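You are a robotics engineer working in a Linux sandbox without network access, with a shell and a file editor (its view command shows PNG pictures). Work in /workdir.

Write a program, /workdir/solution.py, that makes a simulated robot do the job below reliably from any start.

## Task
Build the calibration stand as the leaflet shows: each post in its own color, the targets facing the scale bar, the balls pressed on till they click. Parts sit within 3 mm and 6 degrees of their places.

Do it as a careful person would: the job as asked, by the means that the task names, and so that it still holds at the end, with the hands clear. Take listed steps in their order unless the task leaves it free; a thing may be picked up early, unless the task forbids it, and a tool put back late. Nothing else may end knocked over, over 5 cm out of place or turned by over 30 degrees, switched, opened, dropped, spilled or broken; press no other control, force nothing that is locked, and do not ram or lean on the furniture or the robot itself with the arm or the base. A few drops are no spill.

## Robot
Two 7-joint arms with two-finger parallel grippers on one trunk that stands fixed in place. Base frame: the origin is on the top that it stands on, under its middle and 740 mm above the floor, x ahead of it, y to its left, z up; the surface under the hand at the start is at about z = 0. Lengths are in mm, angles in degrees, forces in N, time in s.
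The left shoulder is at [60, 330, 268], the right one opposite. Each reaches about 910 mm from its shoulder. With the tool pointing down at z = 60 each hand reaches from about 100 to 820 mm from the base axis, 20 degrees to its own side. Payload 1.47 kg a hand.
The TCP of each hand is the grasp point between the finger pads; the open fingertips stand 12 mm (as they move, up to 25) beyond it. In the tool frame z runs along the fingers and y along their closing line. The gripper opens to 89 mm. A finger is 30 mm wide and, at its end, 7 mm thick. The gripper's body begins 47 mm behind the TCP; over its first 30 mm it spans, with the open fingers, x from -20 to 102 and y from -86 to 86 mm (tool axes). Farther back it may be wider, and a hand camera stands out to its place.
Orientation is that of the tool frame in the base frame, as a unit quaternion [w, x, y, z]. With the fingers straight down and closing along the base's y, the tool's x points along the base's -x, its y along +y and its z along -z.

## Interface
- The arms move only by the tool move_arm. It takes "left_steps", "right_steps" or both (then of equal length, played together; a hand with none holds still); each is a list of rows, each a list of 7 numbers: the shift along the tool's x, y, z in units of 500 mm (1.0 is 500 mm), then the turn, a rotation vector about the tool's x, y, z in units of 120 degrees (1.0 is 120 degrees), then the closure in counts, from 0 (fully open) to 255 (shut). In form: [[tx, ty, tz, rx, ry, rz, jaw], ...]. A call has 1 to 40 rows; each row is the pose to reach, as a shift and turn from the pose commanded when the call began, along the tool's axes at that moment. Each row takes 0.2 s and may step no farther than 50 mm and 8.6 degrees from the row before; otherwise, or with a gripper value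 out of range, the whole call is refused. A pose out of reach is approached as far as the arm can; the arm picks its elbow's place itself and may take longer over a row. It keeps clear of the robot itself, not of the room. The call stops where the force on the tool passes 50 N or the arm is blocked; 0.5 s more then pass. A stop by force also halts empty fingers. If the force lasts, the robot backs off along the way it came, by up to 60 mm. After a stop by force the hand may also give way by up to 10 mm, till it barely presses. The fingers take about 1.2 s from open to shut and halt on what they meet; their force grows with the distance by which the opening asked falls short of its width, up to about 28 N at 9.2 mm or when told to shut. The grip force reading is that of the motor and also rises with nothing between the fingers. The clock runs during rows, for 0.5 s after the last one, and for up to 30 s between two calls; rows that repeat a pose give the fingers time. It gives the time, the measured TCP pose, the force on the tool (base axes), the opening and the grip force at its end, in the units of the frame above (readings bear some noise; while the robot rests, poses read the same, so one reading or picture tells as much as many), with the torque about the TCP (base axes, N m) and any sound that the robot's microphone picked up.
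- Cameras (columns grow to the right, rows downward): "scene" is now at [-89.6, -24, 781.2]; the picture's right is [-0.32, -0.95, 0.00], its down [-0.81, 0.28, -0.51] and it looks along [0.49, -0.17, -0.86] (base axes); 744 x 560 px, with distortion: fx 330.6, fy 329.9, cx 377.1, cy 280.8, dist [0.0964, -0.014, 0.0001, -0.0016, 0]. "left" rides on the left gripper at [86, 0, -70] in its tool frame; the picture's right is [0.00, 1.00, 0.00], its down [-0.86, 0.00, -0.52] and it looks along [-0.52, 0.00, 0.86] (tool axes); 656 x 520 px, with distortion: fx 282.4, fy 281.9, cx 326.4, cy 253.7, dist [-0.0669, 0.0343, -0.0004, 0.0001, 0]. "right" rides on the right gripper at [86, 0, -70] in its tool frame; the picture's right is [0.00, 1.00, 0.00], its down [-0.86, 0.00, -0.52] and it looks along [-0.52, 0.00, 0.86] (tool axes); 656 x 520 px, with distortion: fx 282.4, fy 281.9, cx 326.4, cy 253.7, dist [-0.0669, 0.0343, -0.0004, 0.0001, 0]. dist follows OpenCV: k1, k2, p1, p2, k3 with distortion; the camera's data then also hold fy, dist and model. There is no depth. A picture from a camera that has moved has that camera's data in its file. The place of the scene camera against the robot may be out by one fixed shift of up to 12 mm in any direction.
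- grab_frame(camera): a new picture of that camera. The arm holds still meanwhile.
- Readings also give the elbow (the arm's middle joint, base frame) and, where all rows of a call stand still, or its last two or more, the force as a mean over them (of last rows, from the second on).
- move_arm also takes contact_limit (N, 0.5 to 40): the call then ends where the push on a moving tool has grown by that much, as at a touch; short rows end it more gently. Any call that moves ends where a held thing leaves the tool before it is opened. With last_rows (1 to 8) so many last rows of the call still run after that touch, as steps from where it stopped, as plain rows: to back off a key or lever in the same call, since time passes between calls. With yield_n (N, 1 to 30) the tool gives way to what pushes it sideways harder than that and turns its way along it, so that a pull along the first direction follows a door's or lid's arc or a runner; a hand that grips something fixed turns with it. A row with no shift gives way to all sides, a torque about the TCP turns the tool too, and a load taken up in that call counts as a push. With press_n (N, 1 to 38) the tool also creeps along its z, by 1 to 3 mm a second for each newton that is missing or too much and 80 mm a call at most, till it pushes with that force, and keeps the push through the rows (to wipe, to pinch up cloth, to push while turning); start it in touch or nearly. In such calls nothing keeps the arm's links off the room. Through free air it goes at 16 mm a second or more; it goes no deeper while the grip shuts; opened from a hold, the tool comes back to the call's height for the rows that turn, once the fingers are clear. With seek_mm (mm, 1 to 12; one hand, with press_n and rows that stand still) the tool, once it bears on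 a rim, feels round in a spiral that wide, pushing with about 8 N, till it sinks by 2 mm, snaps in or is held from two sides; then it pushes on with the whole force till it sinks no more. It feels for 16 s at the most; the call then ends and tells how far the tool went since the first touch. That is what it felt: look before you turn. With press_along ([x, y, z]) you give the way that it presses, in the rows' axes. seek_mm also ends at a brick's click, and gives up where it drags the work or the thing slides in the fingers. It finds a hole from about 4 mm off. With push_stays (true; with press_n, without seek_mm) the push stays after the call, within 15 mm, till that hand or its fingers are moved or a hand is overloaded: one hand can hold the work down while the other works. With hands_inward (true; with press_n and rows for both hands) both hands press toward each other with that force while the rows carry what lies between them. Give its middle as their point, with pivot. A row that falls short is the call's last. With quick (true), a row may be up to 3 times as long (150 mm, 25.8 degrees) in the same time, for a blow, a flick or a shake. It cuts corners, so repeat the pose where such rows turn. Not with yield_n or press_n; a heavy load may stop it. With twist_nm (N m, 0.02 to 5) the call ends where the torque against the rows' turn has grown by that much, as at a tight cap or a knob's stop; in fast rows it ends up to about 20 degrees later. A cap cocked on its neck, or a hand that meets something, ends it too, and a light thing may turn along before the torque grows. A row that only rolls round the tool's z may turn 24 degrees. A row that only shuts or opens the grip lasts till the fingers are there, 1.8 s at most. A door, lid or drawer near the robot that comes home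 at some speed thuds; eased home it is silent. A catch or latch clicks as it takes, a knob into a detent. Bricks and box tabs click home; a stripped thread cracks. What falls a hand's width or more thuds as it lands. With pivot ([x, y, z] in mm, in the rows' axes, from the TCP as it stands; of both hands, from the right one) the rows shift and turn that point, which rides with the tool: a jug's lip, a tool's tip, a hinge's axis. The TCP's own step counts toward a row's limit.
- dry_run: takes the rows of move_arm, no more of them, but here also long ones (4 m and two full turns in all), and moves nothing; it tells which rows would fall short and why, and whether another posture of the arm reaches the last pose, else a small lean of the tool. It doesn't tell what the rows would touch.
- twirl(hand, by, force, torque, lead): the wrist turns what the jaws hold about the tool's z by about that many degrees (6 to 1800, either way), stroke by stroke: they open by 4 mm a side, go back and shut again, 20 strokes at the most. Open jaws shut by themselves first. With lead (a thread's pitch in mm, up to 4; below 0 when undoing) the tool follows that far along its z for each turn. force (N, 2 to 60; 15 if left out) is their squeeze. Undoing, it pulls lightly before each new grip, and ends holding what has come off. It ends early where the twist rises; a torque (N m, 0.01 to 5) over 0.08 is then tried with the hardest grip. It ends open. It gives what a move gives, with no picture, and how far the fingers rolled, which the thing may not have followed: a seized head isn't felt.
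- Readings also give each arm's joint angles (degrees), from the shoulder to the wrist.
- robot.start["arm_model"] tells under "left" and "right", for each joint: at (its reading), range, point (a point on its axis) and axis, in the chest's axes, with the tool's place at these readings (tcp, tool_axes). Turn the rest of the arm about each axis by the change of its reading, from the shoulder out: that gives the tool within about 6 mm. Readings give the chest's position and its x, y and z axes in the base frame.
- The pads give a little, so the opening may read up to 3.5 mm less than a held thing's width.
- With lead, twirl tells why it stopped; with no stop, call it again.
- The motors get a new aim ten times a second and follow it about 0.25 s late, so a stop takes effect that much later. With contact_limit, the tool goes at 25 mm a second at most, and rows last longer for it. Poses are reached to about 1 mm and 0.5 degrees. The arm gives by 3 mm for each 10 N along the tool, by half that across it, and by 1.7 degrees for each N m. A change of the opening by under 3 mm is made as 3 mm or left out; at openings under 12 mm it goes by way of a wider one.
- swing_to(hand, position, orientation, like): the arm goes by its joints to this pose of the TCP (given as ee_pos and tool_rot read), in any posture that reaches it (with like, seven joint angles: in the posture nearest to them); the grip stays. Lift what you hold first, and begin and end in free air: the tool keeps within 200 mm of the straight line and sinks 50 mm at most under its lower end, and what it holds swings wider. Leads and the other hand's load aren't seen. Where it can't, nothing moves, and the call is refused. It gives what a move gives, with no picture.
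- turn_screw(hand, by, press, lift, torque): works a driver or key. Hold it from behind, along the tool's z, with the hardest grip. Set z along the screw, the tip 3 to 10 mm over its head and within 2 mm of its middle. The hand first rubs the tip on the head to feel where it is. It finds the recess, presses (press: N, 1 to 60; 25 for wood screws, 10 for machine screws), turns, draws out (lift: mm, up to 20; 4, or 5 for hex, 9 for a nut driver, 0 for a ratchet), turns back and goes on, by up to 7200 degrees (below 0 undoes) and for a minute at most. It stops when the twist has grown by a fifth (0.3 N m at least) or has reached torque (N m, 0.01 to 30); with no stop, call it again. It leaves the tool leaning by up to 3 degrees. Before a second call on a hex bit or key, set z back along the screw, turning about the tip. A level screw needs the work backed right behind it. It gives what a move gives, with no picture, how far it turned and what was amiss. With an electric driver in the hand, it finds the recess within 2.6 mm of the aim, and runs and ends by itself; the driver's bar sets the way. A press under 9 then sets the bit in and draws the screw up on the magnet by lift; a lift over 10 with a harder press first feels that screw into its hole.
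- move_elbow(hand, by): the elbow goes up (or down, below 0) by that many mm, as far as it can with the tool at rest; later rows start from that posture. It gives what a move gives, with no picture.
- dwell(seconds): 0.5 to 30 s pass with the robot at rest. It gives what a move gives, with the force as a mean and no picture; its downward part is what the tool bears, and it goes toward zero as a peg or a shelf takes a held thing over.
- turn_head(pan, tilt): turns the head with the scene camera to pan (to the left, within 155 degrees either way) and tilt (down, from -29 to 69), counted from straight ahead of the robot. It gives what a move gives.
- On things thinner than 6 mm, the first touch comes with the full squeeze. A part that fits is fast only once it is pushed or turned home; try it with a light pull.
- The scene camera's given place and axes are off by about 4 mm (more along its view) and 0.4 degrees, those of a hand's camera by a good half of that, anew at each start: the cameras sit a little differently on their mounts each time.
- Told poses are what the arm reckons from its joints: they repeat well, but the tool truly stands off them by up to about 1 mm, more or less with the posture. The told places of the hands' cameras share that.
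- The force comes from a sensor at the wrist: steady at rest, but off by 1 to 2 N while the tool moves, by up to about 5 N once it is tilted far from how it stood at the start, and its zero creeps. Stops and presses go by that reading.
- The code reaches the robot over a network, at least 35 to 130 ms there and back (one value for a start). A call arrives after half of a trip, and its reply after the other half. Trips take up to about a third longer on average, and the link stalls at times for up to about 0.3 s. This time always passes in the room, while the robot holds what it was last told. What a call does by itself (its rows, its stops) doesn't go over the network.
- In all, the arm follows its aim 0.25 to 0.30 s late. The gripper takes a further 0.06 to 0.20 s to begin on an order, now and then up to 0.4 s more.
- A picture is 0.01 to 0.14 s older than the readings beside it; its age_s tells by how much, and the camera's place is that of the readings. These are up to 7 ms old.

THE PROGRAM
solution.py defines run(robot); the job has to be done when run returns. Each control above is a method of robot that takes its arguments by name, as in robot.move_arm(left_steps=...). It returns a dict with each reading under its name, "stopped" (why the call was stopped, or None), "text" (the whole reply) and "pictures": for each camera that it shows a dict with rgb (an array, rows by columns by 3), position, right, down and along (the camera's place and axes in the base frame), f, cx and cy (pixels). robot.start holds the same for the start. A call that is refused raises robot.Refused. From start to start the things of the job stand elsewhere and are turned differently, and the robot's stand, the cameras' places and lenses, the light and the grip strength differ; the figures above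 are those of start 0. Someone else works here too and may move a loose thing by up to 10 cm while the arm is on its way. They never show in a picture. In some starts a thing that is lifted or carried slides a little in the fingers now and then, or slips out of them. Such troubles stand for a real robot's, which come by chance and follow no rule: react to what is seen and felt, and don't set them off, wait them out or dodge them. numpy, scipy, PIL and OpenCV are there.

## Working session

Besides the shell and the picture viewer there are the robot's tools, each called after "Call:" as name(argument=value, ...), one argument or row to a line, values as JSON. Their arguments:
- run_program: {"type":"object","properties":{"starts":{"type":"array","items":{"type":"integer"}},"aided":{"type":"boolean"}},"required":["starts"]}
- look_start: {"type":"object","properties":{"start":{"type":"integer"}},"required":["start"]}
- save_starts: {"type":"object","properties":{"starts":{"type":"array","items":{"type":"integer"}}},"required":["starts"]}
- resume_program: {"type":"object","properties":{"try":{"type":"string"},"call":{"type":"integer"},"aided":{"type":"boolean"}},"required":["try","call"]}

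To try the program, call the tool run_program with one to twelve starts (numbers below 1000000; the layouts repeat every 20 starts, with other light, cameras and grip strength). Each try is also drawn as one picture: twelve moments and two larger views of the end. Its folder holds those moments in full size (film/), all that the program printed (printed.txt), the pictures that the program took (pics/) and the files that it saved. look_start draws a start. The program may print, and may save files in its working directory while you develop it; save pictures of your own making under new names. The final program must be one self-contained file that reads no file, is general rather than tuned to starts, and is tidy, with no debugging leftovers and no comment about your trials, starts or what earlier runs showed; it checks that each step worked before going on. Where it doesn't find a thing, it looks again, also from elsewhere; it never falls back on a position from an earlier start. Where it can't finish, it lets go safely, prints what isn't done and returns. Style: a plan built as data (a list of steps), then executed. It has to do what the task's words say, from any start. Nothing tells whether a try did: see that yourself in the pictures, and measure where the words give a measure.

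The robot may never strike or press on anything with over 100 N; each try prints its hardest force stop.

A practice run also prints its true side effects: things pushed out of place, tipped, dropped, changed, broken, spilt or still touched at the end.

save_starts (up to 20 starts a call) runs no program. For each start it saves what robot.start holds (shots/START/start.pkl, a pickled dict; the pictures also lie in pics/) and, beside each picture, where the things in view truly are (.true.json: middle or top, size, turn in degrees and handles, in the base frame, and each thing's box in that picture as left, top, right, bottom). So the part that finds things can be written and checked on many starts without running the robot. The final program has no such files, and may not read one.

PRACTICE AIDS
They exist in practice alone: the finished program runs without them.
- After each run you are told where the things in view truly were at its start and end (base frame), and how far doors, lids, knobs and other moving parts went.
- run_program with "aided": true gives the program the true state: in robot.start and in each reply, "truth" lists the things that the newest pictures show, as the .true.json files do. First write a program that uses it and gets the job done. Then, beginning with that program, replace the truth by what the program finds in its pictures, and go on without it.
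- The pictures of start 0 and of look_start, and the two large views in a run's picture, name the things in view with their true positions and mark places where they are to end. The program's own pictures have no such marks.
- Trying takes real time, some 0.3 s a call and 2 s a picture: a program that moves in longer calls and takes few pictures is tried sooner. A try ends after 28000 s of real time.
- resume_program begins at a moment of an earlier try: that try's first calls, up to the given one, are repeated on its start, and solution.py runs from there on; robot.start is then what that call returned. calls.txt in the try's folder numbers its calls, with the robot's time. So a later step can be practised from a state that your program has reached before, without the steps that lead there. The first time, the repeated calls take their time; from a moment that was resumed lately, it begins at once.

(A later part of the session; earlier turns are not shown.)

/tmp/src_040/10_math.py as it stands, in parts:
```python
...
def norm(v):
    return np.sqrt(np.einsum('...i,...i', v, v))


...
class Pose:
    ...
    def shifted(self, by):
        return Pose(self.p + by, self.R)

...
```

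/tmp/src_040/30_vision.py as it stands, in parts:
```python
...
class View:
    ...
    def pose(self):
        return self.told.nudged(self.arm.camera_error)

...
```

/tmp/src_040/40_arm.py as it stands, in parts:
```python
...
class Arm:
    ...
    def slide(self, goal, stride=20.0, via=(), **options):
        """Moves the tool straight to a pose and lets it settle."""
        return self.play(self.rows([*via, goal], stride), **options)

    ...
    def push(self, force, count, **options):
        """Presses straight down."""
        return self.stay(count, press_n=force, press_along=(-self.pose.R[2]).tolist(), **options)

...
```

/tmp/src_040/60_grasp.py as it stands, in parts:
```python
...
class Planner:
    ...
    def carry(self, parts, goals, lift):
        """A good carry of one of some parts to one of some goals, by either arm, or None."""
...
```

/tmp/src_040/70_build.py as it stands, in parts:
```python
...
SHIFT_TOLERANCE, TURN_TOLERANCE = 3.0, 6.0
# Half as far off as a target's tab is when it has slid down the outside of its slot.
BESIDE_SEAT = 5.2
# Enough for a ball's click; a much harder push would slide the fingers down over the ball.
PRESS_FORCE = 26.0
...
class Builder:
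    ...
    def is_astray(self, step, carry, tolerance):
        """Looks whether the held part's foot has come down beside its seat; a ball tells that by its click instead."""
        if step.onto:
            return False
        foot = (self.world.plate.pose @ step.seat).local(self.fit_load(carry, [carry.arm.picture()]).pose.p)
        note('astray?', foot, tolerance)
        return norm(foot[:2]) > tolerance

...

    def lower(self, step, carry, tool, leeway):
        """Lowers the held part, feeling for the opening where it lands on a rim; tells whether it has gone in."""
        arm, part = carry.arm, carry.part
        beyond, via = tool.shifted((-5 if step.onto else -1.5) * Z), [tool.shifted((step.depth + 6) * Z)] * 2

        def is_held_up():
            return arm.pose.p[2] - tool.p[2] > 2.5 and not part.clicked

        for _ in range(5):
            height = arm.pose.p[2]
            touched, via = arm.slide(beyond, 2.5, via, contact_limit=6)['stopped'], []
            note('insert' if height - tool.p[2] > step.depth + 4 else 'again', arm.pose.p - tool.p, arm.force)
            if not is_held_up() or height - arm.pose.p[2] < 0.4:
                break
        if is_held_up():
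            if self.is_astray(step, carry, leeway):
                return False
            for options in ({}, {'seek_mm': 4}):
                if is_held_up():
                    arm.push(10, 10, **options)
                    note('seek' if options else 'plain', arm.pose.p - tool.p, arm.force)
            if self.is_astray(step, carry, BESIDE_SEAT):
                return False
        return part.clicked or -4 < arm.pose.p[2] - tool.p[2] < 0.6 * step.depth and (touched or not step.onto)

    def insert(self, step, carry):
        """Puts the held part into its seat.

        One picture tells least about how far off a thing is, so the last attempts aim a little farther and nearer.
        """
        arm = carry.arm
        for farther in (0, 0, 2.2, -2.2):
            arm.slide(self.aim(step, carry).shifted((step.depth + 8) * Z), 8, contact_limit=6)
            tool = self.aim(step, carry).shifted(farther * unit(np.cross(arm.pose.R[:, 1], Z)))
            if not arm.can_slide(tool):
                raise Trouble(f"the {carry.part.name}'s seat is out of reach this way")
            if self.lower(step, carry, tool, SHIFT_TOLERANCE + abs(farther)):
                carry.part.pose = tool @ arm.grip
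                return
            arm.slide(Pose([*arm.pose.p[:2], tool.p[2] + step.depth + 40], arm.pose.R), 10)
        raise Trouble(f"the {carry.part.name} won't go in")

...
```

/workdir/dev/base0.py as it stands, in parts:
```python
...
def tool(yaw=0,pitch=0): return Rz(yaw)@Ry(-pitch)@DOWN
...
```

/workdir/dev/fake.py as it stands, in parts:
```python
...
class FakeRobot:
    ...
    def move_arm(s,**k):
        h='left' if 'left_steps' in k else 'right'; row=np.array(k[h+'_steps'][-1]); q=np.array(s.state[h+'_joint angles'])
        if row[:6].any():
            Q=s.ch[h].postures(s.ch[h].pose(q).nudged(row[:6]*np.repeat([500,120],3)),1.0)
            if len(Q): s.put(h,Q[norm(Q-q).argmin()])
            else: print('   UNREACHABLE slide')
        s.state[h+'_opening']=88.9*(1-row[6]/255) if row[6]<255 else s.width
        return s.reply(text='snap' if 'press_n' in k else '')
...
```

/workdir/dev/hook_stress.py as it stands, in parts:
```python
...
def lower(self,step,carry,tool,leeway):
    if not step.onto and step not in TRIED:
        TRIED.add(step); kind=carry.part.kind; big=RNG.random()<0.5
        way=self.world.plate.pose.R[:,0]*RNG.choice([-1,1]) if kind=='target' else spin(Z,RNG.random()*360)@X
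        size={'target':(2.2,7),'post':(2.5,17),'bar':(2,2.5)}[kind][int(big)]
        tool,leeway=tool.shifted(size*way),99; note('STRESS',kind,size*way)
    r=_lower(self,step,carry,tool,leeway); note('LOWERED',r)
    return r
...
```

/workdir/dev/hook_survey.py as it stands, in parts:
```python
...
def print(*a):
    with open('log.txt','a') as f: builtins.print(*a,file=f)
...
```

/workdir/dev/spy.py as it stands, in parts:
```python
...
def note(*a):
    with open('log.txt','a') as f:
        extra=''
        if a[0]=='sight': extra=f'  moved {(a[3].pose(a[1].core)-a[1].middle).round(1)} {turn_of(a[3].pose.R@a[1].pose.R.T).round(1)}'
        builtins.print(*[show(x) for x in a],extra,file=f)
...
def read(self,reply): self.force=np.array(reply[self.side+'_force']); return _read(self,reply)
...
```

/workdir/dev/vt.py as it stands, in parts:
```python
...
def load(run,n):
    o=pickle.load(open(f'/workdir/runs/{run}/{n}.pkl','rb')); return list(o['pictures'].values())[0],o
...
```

Call:
run_program(
  starts=[160,161,162,163,164,165,166,167,168,169,170,171],
)

```text
start 160: the program ran to its end; ended at 630 s after 342 calls; force stops 0; side effects: none; picture: runs/040_start160/film.png
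truly, at the start (base frame, mm): blue post middle [380.0, 165.0, 64.0], turned -90.0 degrees; red post middle [380.0, 105.0, 49.0], turned -90.0 degrees; yellow post middle [380.0, 45.0, 79.0], turned -90.0 degrees; checkered target middle [310.0, 145.0, 43.0], turned -90.0 degrees; checkered target middle [310.0, 65.0, 43.0], turned -90.0 degrees; scale bar middle [329.0, -564.0, 6.0], turned 11.0 degrees; white ball middle [468.0, -217.0, 24.0], turned 122.0 degrees; white ball middle [231.0, -416.0, 24.0], turned -72.0 degrees; white ball middle [200.0, -216.0, 24.0], turned 55.0 degrees; leaflet middle [639.0, -266.0, 133.0], turned -83.0 degrees; calibration plate middle [325.0, -150.0, 20.0], turned -90.0 degrees
truly, at the end (base frame, mm): blue post middle [359.0, -233.0, 73.0], turned -178.0 degrees; red post middle [356.0, -63.0, 58.0], turned 50.0 degrees; yellow post middle [363.0, -148.0, 88.0], turned 165.0 degrees; checkered target middle [314.0, -102.0, 52.0], turned -89.0 degrees; checkered target middle [316.0, -197.0, 52.0], turned -89.0 degrees; scale bar middle [275.0, -150.0, 24.0], turned 91.0 degrees; white ball middle [356.0, -63.0, 112.0], turned 125.0 degrees; white ball middle [363.0, -148.0, 172.0], turned -2.0 degrees; white ball middle [359.0, -233.0, 142.0], turned 42.0 degrees
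The stand is built and checked.

start 161: the program ran to its end; ended at 928 s after 507 calls; force stops 0; side effects: none; picture: runs/040_start161/film.png
truly, at the start (base frame, mm): blue post middle [380.0, 265.0, 64.0], turned -90.0 degrees; red post middle [380.0, 205.0, 49.0], turned -90.0 degrees; yellow post middle [380.0, 145.0, 79.0], turned -90.0 degrees; checkered target middle [310.0, 245.0, 43.0], turned -90.0 degrees; checkered target middle [310.0, 165.0, 43.0], turned -90.0 degrees; scale bar middle [172.0, -332.0, 6.0], turned 89.0 degrees; white ball middle [464.0, -218.0, 24.0], turned 63.0 degrees; white ball middle [209.0, -9.0, 24.0], turned -58.0 degrees; white ball middle [429.0, -349.0, 24.0], turned -64.0 degrees; calibration plate middle [325.0, -50.0, 20.0], turned -90.0 degrees; leaflet middle [652.0, -46.0, 133.0], turned -87.0 degrees
truly, at the end (base frame, mm): blue post middle [359.0, -135.0, 73.0], turned -173.0 degrees; red post middle [360.0, 34.0, 58.0], turned -104.0 degrees; yellow post middle [364.0, -51.0, 88.0], turned -33.0 degrees; checkered target middle [317.0, -3.0, 52.0], turned -91.0 degrees; checkered target middle [316.0, -98.0, 52.0], turned -90.0 degrees; scale bar middle [276.0, -50.0, 24.0], turned -90.0 degrees; white ball middle [360.0, 34.0, 112.0], turned -165.0 degrees; white ball middle [364.0, -51.0, 172.0], turned -159.0 degrees; white ball middle [359.0, -135.0, 142.0], turned -47.0 degrees
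Going back over it: the ball is not where it was.
Going back over it: the ball slipped out of the fingers.
Going back over it: the ball slipped out of the fingers.
Going back over it: the fingers met something above the ball.
The stand is built and checked.

start 162: the program ran to its end; ended at 587 s after 329 calls; force stops 0; side effects: none; picture: runs/040_start162/film.png
truly, at the start (base frame, mm): blue post middle [330.0, 215.0, 64.0], turned -90.0 degrees; red post middle [330.0, 155.0, 49.0], turned -90.0 degrees; yellow post middle [330.0, 95.0, 79.0], turned -90.0 degrees; checkered target middle [260.0, 195.0, 43.0], turned -90.0 degrees; checkered target middle [260.0, 115.0, 43.0], turned -90.0 degrees; scale bar middle [415.0, -171.0, 6.0], turned 94.0 degrees; white ball middle [403.0, -77.0, 24.0], turned -45.0 degrees; white ball middle [311.0, -420.0, 33.0], turned -93.0 degrees; white ball middle [239.0, -438.0, 24.0], turned -92.0 degrees; leaflet middle [621.0, -152.0, 133.0], turned -79.0 degrees; calibration plate middle [275.0, -100.0, 20.0], turned -90.0 degrees; camera lens middle [640.0, 480.0, 40.0], turned -90.0 degrees
truly, at the end (base frame, mm): blue post middle [310.0, -185.0, 73.0], turned 127.0 degrees; red post middle [310.0, -15.0, 58.0], turned -165.0 degrees; yellow post middle [315.0, -100.0, 88.0], turned -120.0 degrees; checkered target middle [267.0, -52.0, 52.0], turned -90.0 degrees; checkered target middle [267.0, -148.0, 52.0], turned -90.0 degrees; scale bar middle [227.0, -100.0, 24.0], turned 90.0 degrees; white ball middle [310.0, -15.0, 112.0], turned -15.0 degrees; white ball middle [310.0, -185.0, 142.0], turned -12.0 degrees; white ball middle [315.0, -100.0, 172.0], turned 25.0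 degrees
The stand is built and checked.

start 163: the program ran to its end; ended at 657 s after 359 calls; force stops 0; side effects: none; picture: runs/040_start163/film.png
truly, at the start (base frame, mm): blue post middle [380.0, 165.0, 64.0], turned -90.0 degrees; red post middle [380.0, 105.0, 49.0], turned -90.0 degrees; yellow post middle [380.0, 45.0, 79.0], turned -90.0 degrees; checkered target middle [310.0, 145.0, 43.0], turned -90.0 degrees; checkered target middle [310.0, 65.0, 43.0], turned -90.0 degrees; scale bar middle [172.0, -520.0, 6.0], turned 14.0 degrees; white ball middle [241.0, -389.0, 24.0], turned 16.0 degrees; white ball middle [167.0, -386.0, 24.0], turned 106.0 degrees; white ball middle [394.0, -459.0, 33.0], turned 88.0 degrees; leaflet middle [591.0, -199.0, 133.0], turned -85.0 degrees; calibration plate middle [325.0, -150.0, 20.0], turned -90.0 degrees
truly, at the end (base frame, mm): blue post middle [360.0, -235.0, 73.0], turned -90.0 degrees; red post middle [360.0, -65.0, 58.0], turned -110.0 degrees; yellow post middle [365.0, -150.0, 88.0], turned -150.0 degrees; checkered target middle [317.0, -102.0, 52.0], turned -91.0 degrees; checkered target middle [317.0, -198.0, 52.0], turned -90.0 degrees; scale bar middle [277.0, -150.0, 24.0], turned 90.0 degrees; white ball middle [360.0, -65.0, 112.0], turned 46.0 degrees; white ball middle [365.0, -150.0, 172.0], turned -40.0 degrees; white ball middle [360.0, -235.0, 142.0], turned -168.0 degrees
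The stand is built and checked.

start 164: the program ran to its end; ended at 611 s after 340 calls; force stops 0; side effects: none; picture: runs/040_start164/film.png
truly, at the start (base frame, mm): blue post middle [380.0, 415.0, 64.0], turned -90.0 degrees; red post middle [380.0, 355.0, 49.0], turned -90.0 degrees; yellow post middle [380.0, 295.0, 79.0], turned -90.0 degrees; checkered target middle [310.0, 395.0, 43.0], turned -90.0 degrees; checkered target middle [310.0, 315.0, 43.0], turned -90.0 degrees; scale bar middle [183.0, -52.0, 6.0], turned 3.0 degrees; white ball middle [251.0, -77.0, 17.0], turned -70.0 degrees; white ball middle [359.0, -262.0, 24.0], turned -174.0 degrees; white ball middle [249.0, -116.0, 24.0], turned -57.0 degrees; leaflet middle [554.0, -22.0, 133.0], turned -100.0 degrees; calibration plate middle [325.0, 100.0, 20.0], turned -90.0 degrees; camera lens middle [690.0, 680.0, 40.0], turned -90.0 degrees
truly, at the end (base frame, mm): blue post middle [360.0, 15.0, 73.0], turned -104.0 degrees; red post middle [360.0, 185.0, 58.0], turned -167.0 degrees; yellow post middle [365.0, 100.0, 88.0], turned -32.0 degrees; checkered target middle [317.0, 148.0, 52.0], turned -90.0 degrees; checkered target middle [317.0, 52.0, 52.0], turned -90.0 degrees; scale bar middle [277.0, 100.0, 24.0], turned 90.0 degrees; white ball middle [365.0, 100.0, 172.0], turned -1.0 degrees; white ball middle [360.0, 15.0, 142.0], turned -6.0 degrees; white ball middle [360.0, 185.0, 112.0], turned 68.0 degrees
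The stand is built and checked.

start 165: the program ran to its end; ended at 601 s after 320 calls; force stops 0; side effects: none; picture: runs/040_start165/film.png
truly, at the start (base frame, mm): blue post middle [380.0, 265.0, 64.0], turned -90.0 degrees; red post middle [380.0, 205.0, 49.0], turned -90.0 degrees; yellow post middle [380.0, 145.0, 79.0], turned -90.0 degrees; checkered target middle [310.0, 245.0, 43.0], turned -90.0 degrees; checkered target middle [310.0, 165.0, 43.0], turned -90.0 degrees; scale bar middle [110.0, -151.0, 6.0], turned -163.0 degrees; white ball middle [244.0, -272.0, 24.0], turned -113.0 degrees; white ball middle [470.0, -28.0, 24.0], turned 125.0 degrees; white ball middle [316.0, -224.0, 24.0], turned -170.0 degrees; calibration plate middle [325.0, -50.0, 20.0], turned -90.0 degrees; leaflet middle [655.0, 42.0, 133.0], turned -78.0 degrees
truly, at the end (base frame, mm): blue post middle [360.0, -135.0, 73.0], turned 136.0 degrees; red post middle [360.0, 35.0, 58.0], turned -103.0 degrees; yellow post middle [365.0, -50.0, 88.0], turned -105.0 degrees; checkered target middle [317.0, -2.0, 52.0], turned -90.0 degrees; checkered target middle [317.0, -99.0, 52.0], turned -90.0 degrees; scale bar middle [277.0, -51.0, 24.0], turned 90.0 degrees; white ball middle [365.0, -50.0, 172.0], turned -79.0 degrees; white ball middle [360.0, 35.0, 112.0], turned 9.0 degrees; white ball middle [360.0, -135.0, 142.0], turned -140.0 degrees
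The stand is built and checked.

start 166: the program ran to its end; ended at 615 s after 335 calls; force stops 0; side effects: none; picture: runs/040_start166/film.png
truly, at the start (base frame, mm): blue post middle [380.0, 315.0, 64.0], turned -90.0 degrees; red post middle [380.0, 255.0, 49.0], turned -90.0 degrees; yellow post middle [380.0, 195.0, 79.0], turned -90.0 degrees; checkered target middle [310.0, 295.0, 43.0], turned -90.0 degrees; checkered target middle [310.0, 215.0, 43.0], turned -90.0 degrees; scale bar middle [418.0, -392.0, 6.0], turned -94.0 degrees; white ball middle [451.0, -155.0, 24.0], turned 115.0 degrees; white ball middle [470.0, 24.0, 24.0], turned -82.0 degrees; white ball middle [283.0, -218.0, 24.0], turned 161.0 degrees; leaflet middle [637.0, -17.0, 133.0], turned -83.0 degrees; calibration plate middle [325.0, 0.0, 20.0], turned -90.0 degrees
truly, at the end (base frame, mm): blue post middle [360.0, -85.0, 73.0], turned 89.0 degrees; red post middle [360.0, 85.0, 58.0], turned 63.0 degrees; yellow post middle [365.0, 0.0, 88.0], turned 123.0 degrees; checkered target middle [317.0, 48.0, 52.0], turned -90.0 degrees; checkered target middle [317.0, -48.0, 52.0], turned -90.0 degrees; scale bar middle [277.0, 0.0, 24.0], turned -90.0 degrees; white ball middle [360.0, -85.0, 142.0], turned -172.0 degrees; white ball middle [360.0, 85.0, 112.0], turned 172.0 degrees; white ball middle [365.0, 0.0, 172.0], turned -124.0 degrees
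The stand is built and checked.

start 167: the program ran to its end; ended at 752 s after 418 calls; force stops 0; side effects: none; picture: runs/040_start167/film.png
truly, at the start (base frame, mm): blue post middle [380.0, 415.0, 64.0], turned -90.0 degrees; red post middle [380.0, 355.0, 49.0], turned -90.0 degrees; yellow post middle [380.0, 295.0, 79.0], turned -90.0 degrees; checkered target middle [310.0, 395.0, 43.0], turned -90.0 degrees; checkered target middle [310.0, 315.0, 43.0], turned -90.0 degrees; scale bar middle [252.0, -196.0, 6.0], turned 42.0 degrees; white ball middle [477.0, -91.0, 24.0], turned -162.0 degrees; white ball middle [475.0, -247.0, 24.0], turned 76.0 degrees; white ball middle [348.0, -315.0, 24.0], turned 134.0 degrees; leaflet middle [648.0, 150.0, 133.0], turned -85.0 degrees; calibration plate middle [325.0, 100.0, 20.0], turned -90.0 degrees; camera lens middle [690.0, 680.0, 40.0], turned -90.0 degrees
truly, at the end (base frame, mm): blue post middle [360.0, 15.0, 73.0], turned -102.0 degrees; red post middle [360.0, 185.0, 58.0], turned -122.0 degrees; yellow post middle [365.0, 100.0, 88.0], turned 180.0 degrees; checkered target middle [317.0, 148.0, 52.0], turned -90.0 degrees; checkered target middle [317.0, 52.0, 52.0], turned -90.0 degrees; scale bar middle [277.0, 100.0, 24.0], turned 90.0 degrees; white ball middle [360.0, 185.0, 112.0], turned -117.0 degrees; white ball middle [365.0, 100.0, 172.0], turned -61.0 degrees; white ball middle [360.0, 15.0, 142.0], turned 156.0 degrees
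Going back over it: the ball slipped out of the fingers.
The stand is built and checked.

start 168: the program ran to its end; ended at 602 s after 334 calls; force stops 0; side effects: none; picture: runs/040_start168/film.png
truly, at the start (base frame, mm): blue post middle [380.0, 365.0, 64.0], turned -90.0 degrees; red post middle [380.0, 305.0, 49.0], turned -90.0 degrees; yellow post middle [380.0, 245.0, 79.0], turned -90.0 degrees; checkered target middle [310.0, 345.0, 43.0], turned -90.0 degrees; checkered target middle [310.0, 265.0, 43.0], turned -90.0 degrees; scale bar middle [119.0, -170.0, 6.0], turned -90.0 degrees; white ball middle [216.0, -305.0, 24.0], turned -75.0 degrees; white ball middle [268.0, -148.0, 24.0], turned 150.0 degrees; white ball middle [495.0, 22.0, 24.0], turned -179.0 degrees; leaflet middle [672.0, 74.0, 133.0], turned -97.0 degrees; calibration plate middle [325.0, 50.0, 20.0], turned -90.0 degrees; camera lens middle [690.0, 630.0, 40.0], turned -90.0 degrees
truly, at the end (base frame, mm): blue post middle [360.0, -35.0, 73.0], turned -119.0 degrees; red post middle [360.0, 135.0, 58.0], turned -44.0 degrees; yellow post middle [365.0, 50.0, 88.0], turned -95.0 degrees; checkered target middle [317.0, 98.0, 52.0], turned -91.0 degrees; checkered target middle [317.0, 2.0, 52.0], turned -90.0 degrees; scale bar middle [277.0, 50.0, 24.0], turned 90.0 degrees; white ball middle [365.0, 50.0, 172.0], turned 179.0 degrees; white ball middle [360.0, -35.0, 142.0], turned 176.0 degrees; white ball middle [360.0, 135.0, 112.0], turned 74.0 degrees
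The stand is built and checked.

start 169: the program ran to its end; ended at 672 s after 365 calls; force stops 0; side effects: none; picture: runs/040_start169/film.png
truly, at the start (base frame, mm): blue post middle [280.0, 365.0, 64.0], turned -90.0 degrees; red post middle [280.0, 305.0, 49.0], turned -90.0 degrees; yellow post middle [280.0, 245.0, 79.0], turned -90.0 degrees; checkered target middle [210.0, 345.0, 43.0], turned -90.0 degrees; checkered target middle [210.0, 265.0, 43.0], turned -90.0 degrees; scale bar middle [94.0, -158.0, 6.0], turned -80.0 degrees; white ball middle [411.0, -301.0, 24.0], turned 178.0 degrees; white ball middle [186.0, -109.0, 24.0], turned -58.0 degrees; white ball middle [358.0, -58.0, 24.0], turned -168.0 degrees; leaflet middle [564.0, -21.0, 133.0], turned -92.0 degrees; calibration plate middle [225.0, 50.0, 20.0], turned -90.0 degrees
truly, at the end (base frame, mm): blue post middle [260.0, -35.0, 73.0], turned -120.0 degrees; red post middle [260.0, 135.0, 58.0], turned -150.0 degrees; yellow post middle [265.0, 50.0, 88.0], turned -135.0 degrees; checkered target middle [217.0, 2.0, 52.0], turned -90.0 degrees; checkered target middle [215.0, 98.0, 52.0], turned -90.0 degrees; scale bar middle [177.0, 50.0, 24.0], turned 90.0 degrees; white ball middle [265.0, 50.0, 172.0], turned -162.0 degrees; white ball middle [260.0, -35.0, 142.0], turned -116.0 degrees; white ball middle [260.0, 135.0, 112.0], turned 67.0 degrees
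Going back over it: the fingers missed the scale bar.
The stand is built and checked.

start 170: the program ran to its end; ended at 601 s after 326 calls; force stops 0; side effects: none; picture: runs/040_start170/film.png
truly, at the start (base frame, mm): blue post middle [330.0, 315.0, 64.0], turned -90.0 degrees; red post middle [330.0, 255.0, 49.0], turned -90.0 degrees; yellow post middle [330.0, 195.0, 79.0], turned -90.0 degrees; checkered target middle [260.0, 295.0, 43.0], turned -90.0 degrees; checkered target middle [260.0, 215.0, 43.0], turned -90.0 degrees; scale bar middle [113.0, -221.0, 6.0], turned -158.0 degrees; white ball middle [442.0, 40.0, 24.0], turned 176.0 degrees; white ball middle [414.0, -171.0, 24.0], turned -1.0 degrees; white ball middle [243.0, -186.0, 24.0], turned 74.0 degrees; leaflet middle [586.0, -53.0, 133.0], turned -90.0 degrees; calibration plate middle [275.0, 0.0, 20.0], turned -90.0 degrees; camera lens middle [640.0, 580.0, 40.0], turned -90.0 degrees
truly, at the end (base frame, mm): blue post middle [310.0, -85.0, 73.0], turned -119.0 degrees; red post middle [310.0, 85.0, 58.0], turned -89.0 degrees; yellow post middle [315.0, 0.0, 88.0], turned -166.0 degrees; checkered target middle [267.0, 48.0, 52.0], turned -90.0 degrees; checkered target middle [267.0, -48.0, 52.0], turned -90.0 degrees; scale bar middle [227.0, 0.0, 24.0], turned 90.0 degrees; white ball middle [310.0, 85.0, 112.0], turned -58.0 degrees; white ball middle [315.0, 0.0, 172.0], turned 24.0 degrees; white ball middle [310.0, -85.0, 142.0], turned 104.0 degrees
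The stand is built and checked.

start 171: the program ran to its end; ended at 691 s after 383 calls; force stops 0; side effects: none; picture: runs/040_start171/film.png
truly, at the start (base frame, mm): blue post middle [330.0, 315.0, 64.0], turned -90.0 degrees; red post middle [330.0, 255.0, 49.0], turned -90.0 degrees; yellow post middle [330.0, 195.0, 79.0], turned -90.0 degrees; checkered target middle [260.0, 295.0, 43.0], turned -90.0 degrees; checkered target middle [260.0, 215.0, 43.0], turned -90.0 degrees; scale bar middle [125.0, -201.0, 6.0], turned -22.0 degrees; white ball middle [324.0, -335.0, 33.0], turned -19.0 degrees; white ball middle [244.0, -328.0, 24.0], turned -150.0 degrees; white ball middle [393.0, -92.0, 24.0], turned -162.0 degrees; leaflet middle [558.0, 53.0, 133.0], turned -83.0 degrees; calibration plate middle [275.0, 0.0, 20.0], turned -90.0 degrees
truly, at the end (base frame, mm): blue post middle [310.0, -85.0, 73.0], turned -105.0 degrees; red post middle [310.0, 85.0, 58.0], turned -107.0 degrees; yellow post middle [315.0, 0.0, 88.0], turned 150.0 degrees; checkered target middle [267.0, 48.0, 52.0], turned -90.0 degrees; checkered target middle [267.0, -48.0, 52.0], turned -90.0 degrees; scale bar middle [227.0, 0.0, 24.0], turned 90.0 degrees; white ball middle [310.0, -85.0, 142.0], turned 109.0 degrees; white ball middle [315.0, 0.0, 172.0], turned 19.0 degrees; white ball middle [310.0, 85.0, 112.0], turned -91.0 degrees
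Going back over it: the scale bar slipped out of the fingers.
The stand is built and checked.
```

View /workdir/runs/040_start160/film.png

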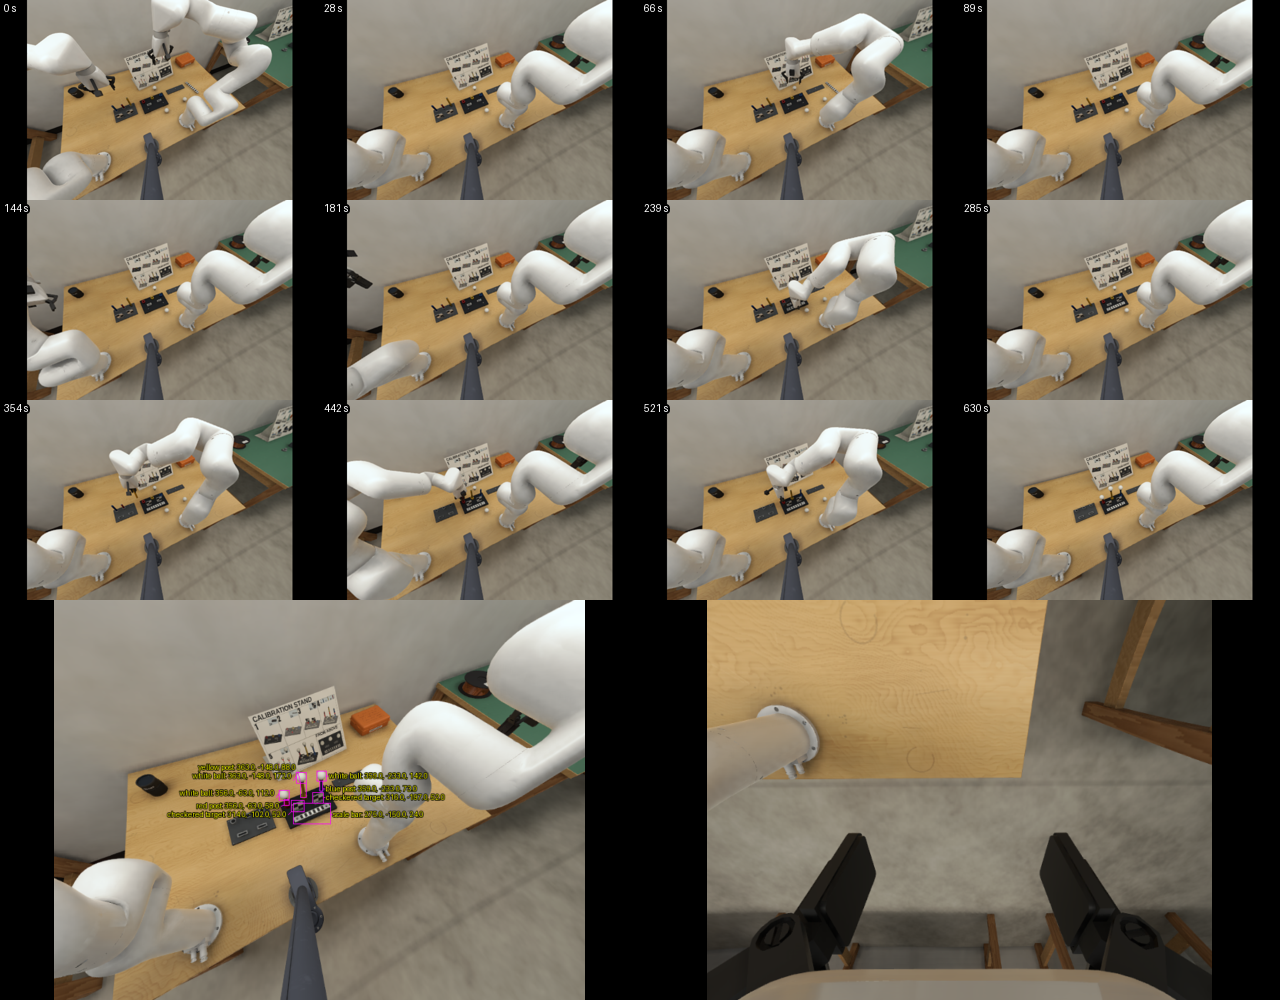

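```bash
cd /workdir && python3 - <<'EOF'
import numpy as np
seat=np.array([(35,-85),(35,85),(40,0),(-8,48),(-8,-48),(-48,0),(35,85),(40,0),(35,-85)],float)
for name,plate,end in (('160',(325,-150),[(359,-233),(356,-63),(363,-148),(314,-102),(316,-197),(275,-150),(356,-63),(363,-148),(359,-233)]),
                 ('161',(325,-50),[(359,-135),(360,34),(364,-51),(317,-3),(316,-98),(276,-50),(360,34),(364,-51),(359,-135)]),
                 ('169',(225,50),[(260,-35),(260,135),(265,50),(215,98),(217,2),(177,50),(260,135),(265,50),(260,-35)])):
    e=np.array(end,float); a=seat-seat.mean(0); b=e-e.mean(0)
    t=np.arctan2((a[:,0]*b[:,1]-a[:,1]*b[:,0]).sum(),(a*b).sum()); R=np.array([[np.cos(t),-np.sin(t)],[np.sin(t),np.cos(t)]])
    p=e.mean(0)-R@seat.mean(0); print(name,'plate shift',(p-plate).round(1),'turn',np.degrees(t).round(1),'off seats',np.linalg.norm(e-(seat@R.T+p),axis=1).round(1),'off start places',np.linalg.norm(e-seat-plate,axis=1).round(1))
EOF
```

```text
160 plate shift [-2.2  1.1] turn 1.1 off seats [0.5 0.2 0.3 1.  0.3 0.3 0.2 0.3 0.5] off start places [2.2 4.5 2.8 3.  1.4 2.  4.5 2.8 2.2]
161 plate shift [-0.7 -0.4] turn -0.4 off seats [0.7 0.3 0.4 0.7 0.4 0.4 0.3 0.4 0.7] off start places [1.  1.  1.4 1.  1.  1.  1.  1.4 1. ]
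169 plate shift [-0.2 -0. ] turn 0.1 off seats [0.  0.4 0.2 1.7 0.1 0.3 0.4 0.2 0. ] off start places [0. 0. 0. 2. 0. 0. 0. 0. 0.]
```

```bash
cd /workdir && grep "^carry\|^sight plate\|^insert\|^seek\|^plain\|^again\|^TROUBLE\|^press\|^centre" runs/037_start129/log.txt | sed 's/  */ /g; s/ z\[[^]]*\]//g; s/ moved.*//' | cut -c1-110 | head -60; python3 - <<'EOF'
import glob,re
import numpy as np
print('plate jumps >1.6 mm or >0.7 deg across an insertion')
for f in sorted(glob.glob('/workdir/runs/0[23]*/log.txt')):
    last=None;ev=[];cur=''
    for l in open(f):
        if l.startswith('carry'): cur=l[6:26]
        if l.startswith(('insert','again','seek','plain','press','centre')): ev.append(re.sub(r'\s+',' ',l.strip())[:48])
        m=re.match(r'sight plate #\d+ \[\s*(\S+)\s+(\S+).*yaw(\S+) seen (\d+) share (\S+)',l)
        if m and int(m.group(4))>150:
            p=np.array([float(m.group(i)) for i in (1,2,3)])
            if last is not None and ev and (np.hypot(*(p-last)[:2])>1.8 or abs(p[2]-last[2])>0.8): print(f.split('/')[3],cur,(p-last).round(1),' | '.join(ev)[:230])
            last=p;ev=[]
EOF
```

```text
carry scale bar on its pins left [ 87.1 -119.5 26.6] yaw-79.8 [177.4 9.7 45. ] yaw90.1 5.3 
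sight plate #102 [225.4 50.3 -0.2] yaw0.0 seen 473 share 0.89
sight plate #104 [224.9 50.5 -0.3] yaw0.1 seen 550 share 0.75
insert [ 0.52 -0.78 18.58] [-0.2 1.2 0.8] 
again [ 0.52 -0.48 17.38] [-0.3 0.1 -1. ] 
again [ 0.62 -0.58 0.68] [0. 0.6 0.5] 
sight plate #111 [225. 50.4 -0.4] yaw0.1 seen 610 share 0.82
carry target in the right slot, facing the bar left [212. 344.9 69.3] yaw-0.1 [219. 2.3 78.1] yaw0.1 6.7 
sight plate #128 [225.1 49.6 -0.2] yaw0.1 seen 510 share 0.84
sight plate #130 [225.6 49.8 0.1] yaw0.1 seen 542 share 0.80
insert [ 0.43 -0.31 -0.61] [0.7 0. 0.9] 
sight plate #135 [225.5 49.4 -0.1] yaw0.1 seen 474 share 0.88
carry target in the left slot, facing the bar left [212. 265. 69.2] yaw2.7 [219.2 97.4 78.5] yaw0.1 6.7 
sight plate #149 [225.8 49.8 -0. ] yaw0.1 seen 445 share 0.89
sight plate #151 [225.8 49.6 0.1] yaw0.1 seen 472 share 0.79
insert [ 0.13 -0.06 10.09] [0.4 0.1 0.2] 
again [ 0.43 0.34 -0.61] [ 0. -0.9 2.3] 
sight plate #157 [225.4 50.1 0.1] yaw0.0 seen 417 share 0.88
carry yellow post in its socket left [280.3 244.7 128.1] yaw-0.0 [265.4 50. 137. ] yaw0.0 0.8 
TROUBLE the yellow post slipped out of the fingers 
carry yellow post in its socket left [360.5 -10.3 31. ] yaw73.4 [277.4 70.9 92.3] yaw60.1 11.7 
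sight plate #197 [224.6 49.3 0.2] yaw0.2 seen 256 share 0.81
sight plate #199 [225.5 50.3 -0.1] yaw-0.3 seen 281 share 0.68
insert [ 0.72 -0.32 1.13] [0.3 1.3 4.4] 
sight plate #204 [224.7 48.9 0.1] yaw0.1 seen 223 share 0.81
carry blue post in its socket left [281.4 364.4 97.7] yaw150.0 [259.5 -34.8 106.8] yaw-74.8 2.1 
TROUBLE the blue post slipped out of the fingers 
carry blue post in its socket right [394.8 -18.7 31. ] yaw141.4 [280.7 -24.1 82.1] yaw30.2 11.2 
sight plate #254 [224.4 49.9 0.1] yaw0.1 seen 236 share 0.73
sight plate #256 [223.6 50.3 1. ] yaw0.2 seen 304 share 0.59
insert [-0.42 0.06 0.13] [-1.1 2.2 1.6] 
sight plate #261 [224.8 50. 0.1] yaw-0.0 seen 237 share 0.71
carry red post in its socket left [281.6 305. 67.8] yaw0.0 [261.2 135.3 76.9] yaw15.0 2.2 
sight plate #278 [226. 49.9 0.2] yaw0.1 seen 317 share 0.82
sight plate #280 [226.1 49.9 0.5] yaw0.0 seen 331 share 0.77
insert [-0.13 -0.52 18.89] [-0.7 0.7 1.4] 
again [-0.33 -0.52 18.69] [-0.8 0.5 2. ] 
plain [-0.73 -0.22 9.29] [-2.7 -0.8 1.8] 
seek [-3.63 0.48 -1.01] [-0.6 2.6 8.6] 
sight plate #290 [224.3 50.6 0.5] yaw0.9 seen 291 share 0.82
carry ball pressed on the red post left [357.8 -58.1 40. ] yaw30.0 [257.9 136.1 128.7] yaw-90.4 0.4 
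TROUBLE the ball is not where it was 
carry ball pressed on the red post left [361.4 -59.6 39.9] yaw-75.0 [257.9 136.1 128.7] yaw-101.5 0.6 
sight plate #329 [223.6 50. 0.4] yaw0.9 seen 314 share 0.92
sight plate #331 [223.8 49.8 0.3] yaw1.0 seen 368 share 0.87
insert [ 0.73 -0.36 1.38] [-0.4 -0.2 1.3] 
press [ 3.44 -4.69 -1.42] [-2.2 0.9 24.4] True 
centre [-3.44 4.69 0. ] [ 0.8 -1. 22.6] 
centre [-1.19 1.01 0. ] [ 0.7 -0.5 22.6] 
sight plate #339 [224. 49.8 0.3] yaw1.0 seen 313 share 0.93
carry ball pressed on the blue post right [ 185.9 -108.8 39.9] yaw90.0 [260.4 -34.6 158.4] yaw8.5 2.2 
sight plate #358 [223.5 50.7 0.2] yaw0.8 seen 257 share 0.89
sight plate #360 [223.1 50.4 0.2] yaw0.8 seen 276 share 0.83
insert [0.8 0.45 1. ] [ 0. -0.1 0.2] 
press [ 4.73 5.27 -2. ] [ 0.3 -1.1 24.6] True 
centre [-4.73 -5.27 0. ] [ 0.4 0.4 23.8] 
centre [-0.23 -0.19 0. ] [ 0.4 0.2 23.9] 
sight plate #368 [223.3 50.4 0.1] yaw0.8 seen 243 share 0.85
carry ball pressed on the yellow post right [ 411.4 -300.2 40. ] yaw-105.0 [263.2 51.1 188.2] yaw-12.3 0.4 
sight plate #385 [223.4 50.7 0.2] yaw0.9 seen 231 share 0.86
plate jumps >1.6 mm or >0.7 deg across an insertion
021_start103 scale bar on its pin [-3.3  2.  -2. ] insert [ 0.31 -1.05 15.96] [-0.2 -1.8 -1.3] | again [ 0.31 -1.05 15.66] [-0.3 -3.4 -1.6] | seek [-3.59 -2.85 -2.14] [-2.2 -7.7 9.1]
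024_start111 ball pressed on the  [ 2.2 -0.3 -0.3] press [ 5.63 4.95 -6.52] [-1.2 0.7 22.4] False
024_start111 ball pressed on the  [ 0.8 -2.   0.6] insert [ 0.31 0.41 47.23] [-0.7 0.3 1.2] | plain [ 1.31 1.41 46.83] [ 0. -0.2 10.2] | seek [ 0.81 2.21 46.83] [-0.1 0.1 8.3] | press [ 5.33 3.89 -5.52] [-0.1 -0.5 23.1] False
024_start111 ball pressed on the  [-1.9 -1.1  0.3] insert [-0.1 -0.16 21.96] [-0.2 0.4 0.4] | insert [ 0.1 -0.46 21.76] [-0.2 0.6 0.7] | plain [ 0.3 -0.16 21.66] [ 0. -0.4 10.4] | seek [ 3.1 -2.96 -0.04] [0.1 0.2 0.5] | press [ 1.56 1.58 -0.51] [-0.6 0. 25.2] False | press [ 2.99 
024_start111 ball pressed on the  [ 0.2 -2.2  0.1] press [ 4.45 -5.18 -2.91] [-2.5 0.4 24.9] False
024_start111 red post in its sock [ 0.2  2.7 -0.1] insert [-0.49 -1.52 9.64] [ 0.4 -5.8 -3.3] | again [-0.49 -1.42 9.24] [ 0.2 -5.1 0.4] | again [-0.59 -1.32 9.04] [-0.1 -4. 1.4] | plain [-0.59 -1.42 8.14] [-0.6 -5.8 8.3] | seek [-1.89 -5.32 0.84] [-0.4 -1.5 2.2]
037_start129 red post in its sock [-1.8  0.7  0.9] insert [-0.13 -0.52 18.89] [-0.7 0.7 1.4] | again [-0.33 -0.52 18.69] [-0.8 0.5 2. ] | plain [-0.73 -0.22 9.29] [-2.7 -0.8 1.8] | seek [-3.63 0.48 -1.01] [-0.6 2.6 8.6]
```

```bash
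cd /workdir && python3 - <<'EOF'
import glob,json,re
import numpy as np
# a rim landing shows as: move_arm, grab_frame, move_arm (plain) [, move_arm (seek)], grab_frame after a dry_run
for d in sorted(glob.glob('runs/040_*')):
    L=[l.split() for l in open(d+'/calls.txt')]; L=[(int(l[0]),float(l[1]),l[3]) for l in L if l and l[0].isdigit()]
    s=''.join({'move_arm':'m','grab_frame':'g','dry_run':'d','swing_to':'s','dwell':'w'}[l[2]] for l in L)
    out=[]
    for m in re.finditer(r'gmgd(m+)g(m{1,2})g',s):
        i=m.end(2)-1; n=L[i+1][0]
        f=glob.glob(f'{d}/pics/{n:03d}_*.json'); pos=np.round(json.load(open(f[0])).get('position',0)) if f else None
        out.append((L[i][0],len(m.group(1)),len(m.group(2)),round(L[i][1]-L[i-1][1],1),pos))
    print(d[-3:],out)
EOF
```

```text
160 [(240, 2, 2, 18.2, None)]
161 [(214, 2, 2, 16.8, None)]
162 []
163 []
164 []
165 []
166 []
167 []
168 []
169 []
170 []
171 []
```

```bash
cd /workdir && for r in 160:232,245 161:206,219; do d=runs/040_start${r%%:*}; sed -n "${r##*:}p" $d/calls.txt | tr '\n' ';'; echo; ls $d/pics | grep json | awk -F_ -v a=${r##*:} 'BEGIN{split(a,b,",")} $1>=b[1]-3 && $1<=b[2]+3' | while read f; do python3 -c "
import json;j=json.load(open('$d/pics/$f'));print('$f',{k:v for k,v in j.items() if k in('position','pos','place')})"; done; done
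```

```text
232 438.6 s grab_frame;233 441.8 s move_arm;234 441.8 s grab_frame;235 442.3 s dry_run;236 444.6 s move_arm;237 445.8 s move_arm;238 445.9 s grab_frame;239 448.9 s move_arm;240 467.1 s move_arm;241 467.2 s grab_frame;242 469.6 s move_arm;243 471.7 s move_arm;244 471.7 s grab_frame;245 476.3 s move_arm;
230_left.json {'position': [451.1, 205.3, 168.1]}
242_left.json {'position': [402.7, -308.5, 249.4]}
244_left.json {'position': [401.7, -310.3, 207.5]}
206 396.1 s grab_frame;207 399.1 s move_arm;208 399.2 s grab_frame;209 399.7 s dry_run;210 403.7 s move_arm;211 405.1 s move_arm;212 405.1 s grab_frame;213 408.1 s move_arm;214 424.9 s move_arm;215 424.9 s grab_frame;216 427.3 s move_arm;217 429.3 s move_arm;218 429.4 s grab_frame;219 431.4 s swing_to;
208_left.json {'position': [360.7, -134.6, 278.9]}
211_left.json {'position': [362.7, -131.9, 238.7]}
216_left.json {'position': [362.7, -132.7, 274.4]}
220_left.json {'position': [463.4, 288.2, 233.0]}
```

```bash
cd /workdir && cat > solution.py <<'EOF'
import numpy as np
from scipy.spatial.transform import Rotation
def show(tag,r): print(tag,r['left_ee_pos'],'F',r['left_force'],'op',r['left_opening'],(r.get('stopped') or '')[:150])
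def truth(r):
    T=r.get('truth') or []; T=T['things'] if isinstance(T,dict) else T
    print('  ',[(t['name'][:8],t['centre'],t['tilt']) for t in T if 'post' in t['name'] or 'plate' in t['name']])
def run(robot):
    show('start',robot.start); truth(robot.grab_frame(camera='left'))
    w,*xyz=robot.start['left_tool_rot']; R=Rotation.from_quat([*xyz,w]).as_matrix()
    for o in ({},{},{'seek_mm':4}):
        show('press',robot.move_arm(left_steps=[[0.0]*6+[255]]*10,press_n=10,press_along=(-R[2]).tolist(),**o)); truth(robot.grab_frame(camera='left'))
EOF
```

```text
(no output)
```

Call:
resume_program(
  try="040_start160",
  call=238,
  aided=true,
)

```text
start 160: the program ran to its end; ended at 468 s after 7 calls; force stops 0; side effects: cs post red is still touched; picture: runs/041_start160/film.png
truly, at the start (base frame, mm): blue post middle [380.0, 165.0, 64.0], turned -90.0 degrees; red post middle [380.0, 105.0, 49.0], turned -90.0 degrees; yellow post middle [380.0, 45.0, 79.0], turned -90.0 degrees; checkered target middle [310.0, 145.0, 43.0], turned -90.0 degrees; checkered target middle [310.0, 65.0, 43.0], turned -90.0 degrees; scale bar middle [329.0, -564.0, 6.0], turned 11.0 degrees; white ball middle [468.0, -217.0, 24.0], turned 122.0 degrees; white ball middle [231.0, -416.0, 24.0], turned -72.0 degrees; white ball middle [200.0, -216.0, 24.0], turned 55.0 degrees; leaflet middle [639.0, -266.0, 133.0], turned -83.0 degrees; calibration plate middle [325.0, -150.0, 20.0], turned -90.0 degrees
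truly, at the end (base frame, mm): blue post middle [360.0, -234.0, 73.0], turned 180.0 degrees; red post middle [359.0, -64.0, 58.0], turned 54.0 degrees; yellow post middle [364.0, -149.0, 88.0], turned 165.0 degrees; checkered target middle [316.0, -102.0, 52.0], turned -90.0 degrees; checkered target middle [317.0, -197.0, 52.0], turned -90.0 degrees; scale bar middle [276.0, -149.0, 24.0], turned 91.0 degrees; white ball middle [468.0, -217.0, 24.0], turned 122.0 degrees; white ball middle [231.0, -416.0, 24.0], turned -72.0 degrees; white ball middle [200.0, -216.0, 24.0], turned 55.0 degrees; calibration plate middle [324.0, -149.0, 20.0], turned -90.0 degrees; leaflet middle [639.0, -266.0, 133.0], turned -83.0 degrees
start [360.2, -65.9, 96.1] F [-0.4, 0.6, 0.5] op 14.0 
   [('blue pos', [360.0, -235.0, 73.0], 0), ('red post', [360.0, -66.0, 77.0], 1), ('yellow p', [365.0, -150.0, 88.0], 0), ('calibrat', [325.0, -150.0, 20.0], 0)]
press [359.9, -66.0, 95.6] F [-4.2, 3.7, 9.5] op 14.0 
   [('blue pos', [360.0, -235.0, 73.0], 0), ('red post', [360.0, -66.0, 77.0], 1), ('yellow p', [365.0, -150.0, 88.0], 0), ('calibrat', [325.0, -150.0, 20.0], 0)]
press [360.4, -65.9, 76.6] F [-3.7, 3.7, 8.5] op 14.0 
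   [('blue pos', [360.0, -235.0, 73.0], 0), ('red post', [360.0, -66.0, 58.0], 1), ('yellow p', [365.0, -150.0, 88.0], 0), ('calibrat', [325.0, -150.0, 20.0], 0)]
press [358.9, -63.7, 76.1] F [-9.0, 8.9, 11.3] op 13.6 
   [('blue pos', [360.0, -234.0, 73.0], 0), ('red post', [359.0, -64.0, 58.0], 1), ('yellow p', [364.0, -149.0, 88.0], 0), ('calibrat', [324.0, -149.0, 20.0], 0)]
```

```bash
cd /workdir && cp /tmp/final_040.py solution.py
```

```text
(no output)
```

```bash
cd /workdir && python3 - <<'EOF'
p='src/70_build.py'; s=open(p).read()
old=s[s.index("    def lower(self, step, carry, tool, leeway):"):s.index("    def insert(self, step, carry):")]
new='''    def lower(self, step, carry, tool, leeway):
        """Lowers the held part; tells whether it has gone in.

        Where it is held up it is pushed, and only if it stays on the rim does it feel about, which can drag the plate.
        """
        arm, part = carry.arm, carry.part
        beyond, via = tool.shifted((-5 if step.onto else -1.5) * Z), [tool.shifted((step.depth + 6) * Z)] * 2

        def height():
            return 0 if part.clicked else arm.pose.p[2] - tool.p[2]

        for _ in range(5):
            before = height()
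            touched, via = arm.slide(beyond, 2.5, via, contact_limit=6)['stopped'], []
            note('insert' if before > step.depth + 4 else 'again', arm.pose.p - tool.p, arm.force)
            if height() < HELD_UP or before - height() < 0.4:
                break
        if height() > HELD_UP:
            if self.is_astray(step, carry, leeway):
                return False
            for above, options in ((HELD_UP, {}), (HELD_UP, {}), (0.4 * step.depth, {'seek_mm': 4})):
                if height() > above:
                    arm.push(10, 10, **options)
                    note('seek' if options else 'plain', arm.pose.p - tool.p, arm.force)
            if self.is_astray(step, carry, BESIDE_SEAT):
                return False
        return -4 < height() < 0.6 * step.depth and (touched or part.clicked or not step.onto)

'''
s=s.replace(old,new)
s=s.replace('''# Half as far off as a target's tab is when it has slid down the outside of its slot.
BESIDE_SEAT = 5.2
''','''# A part that stops this high has met something; one this far aside has slid down the outside of its seat.
HELD_UP, BESIDE_SEAT = 2.5, 5.2
''')
open(p,'w').write(s)
EOF
sed -i "s/size={'target':(2.2,7),'post':(2.5,17),'bar':(2,2.5)}/size={'target':(1.2,2.2),'post':(1.5,2.8),'bar':(1.2,2.2),'ball':(1.5,3)}/; s/if not step.onto and step not in TRIED/if step not in TRIED/; /^for step in PLAN\[6:\]/,\$d" dev/hook_stress.py; sed -i "s/note('LOWERED',r)/note('LOWERED',bool(r))/" dev/hook_stress.py; ./build.sh dev/spy.py dev/hook_stress.py; awk 'length>120' src/*.py | grep -v note; tail -22 solution.py
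```

```text
2324 solution.py


_lower=Builder.lower; TRIED=set(); RNG=np.random.default_rng(int(time.time()))
def lower(self,step,carry,tool,leeway):
    if step not in TRIED:
        TRIED.add(step); kind=carry.part.kind; big=RNG.random()<0.5
        way=self.world.plate.pose.R[:,0]*RNG.choice([-1,1]) if kind=='target' else spin(Z,RNG.random()*360)@X
        size={'target':(1.2,2.2),'post':(1.5,2.8),'bar':(1.2,2.2),'ball':(1.5,3)}[kind][int(big)]
        tool,leeway=tool.shifted(size*way),99; note('STRESS',kind,size*way)
    r=_lower(self,step,carry,tool,leeway); note('LOWERED',bool(r))
    return r
Builder.lower=lower
_astray=Builder.is_astray
def is_astray(self,step,carry,tolerance):
    r=_astray(self,step,carry,tolerance)
    T=self.robot.truth
    if T and not step.onto:
        T=T['things'] if isinstance(T,dict) else T
        t=min(T,key=lambda t:norm(np.array(t['centre'])-carry.part.middle)+1000*(carry.part.name.split()[-1] not in t['name']))
        note('   TRUE off',(self.world.plate.pose@step.seat).local(np.array(t['centre'],float)).round(1),'tilt',t.get('tilt'))
    return r
Builder.is_astray=is_astray
```

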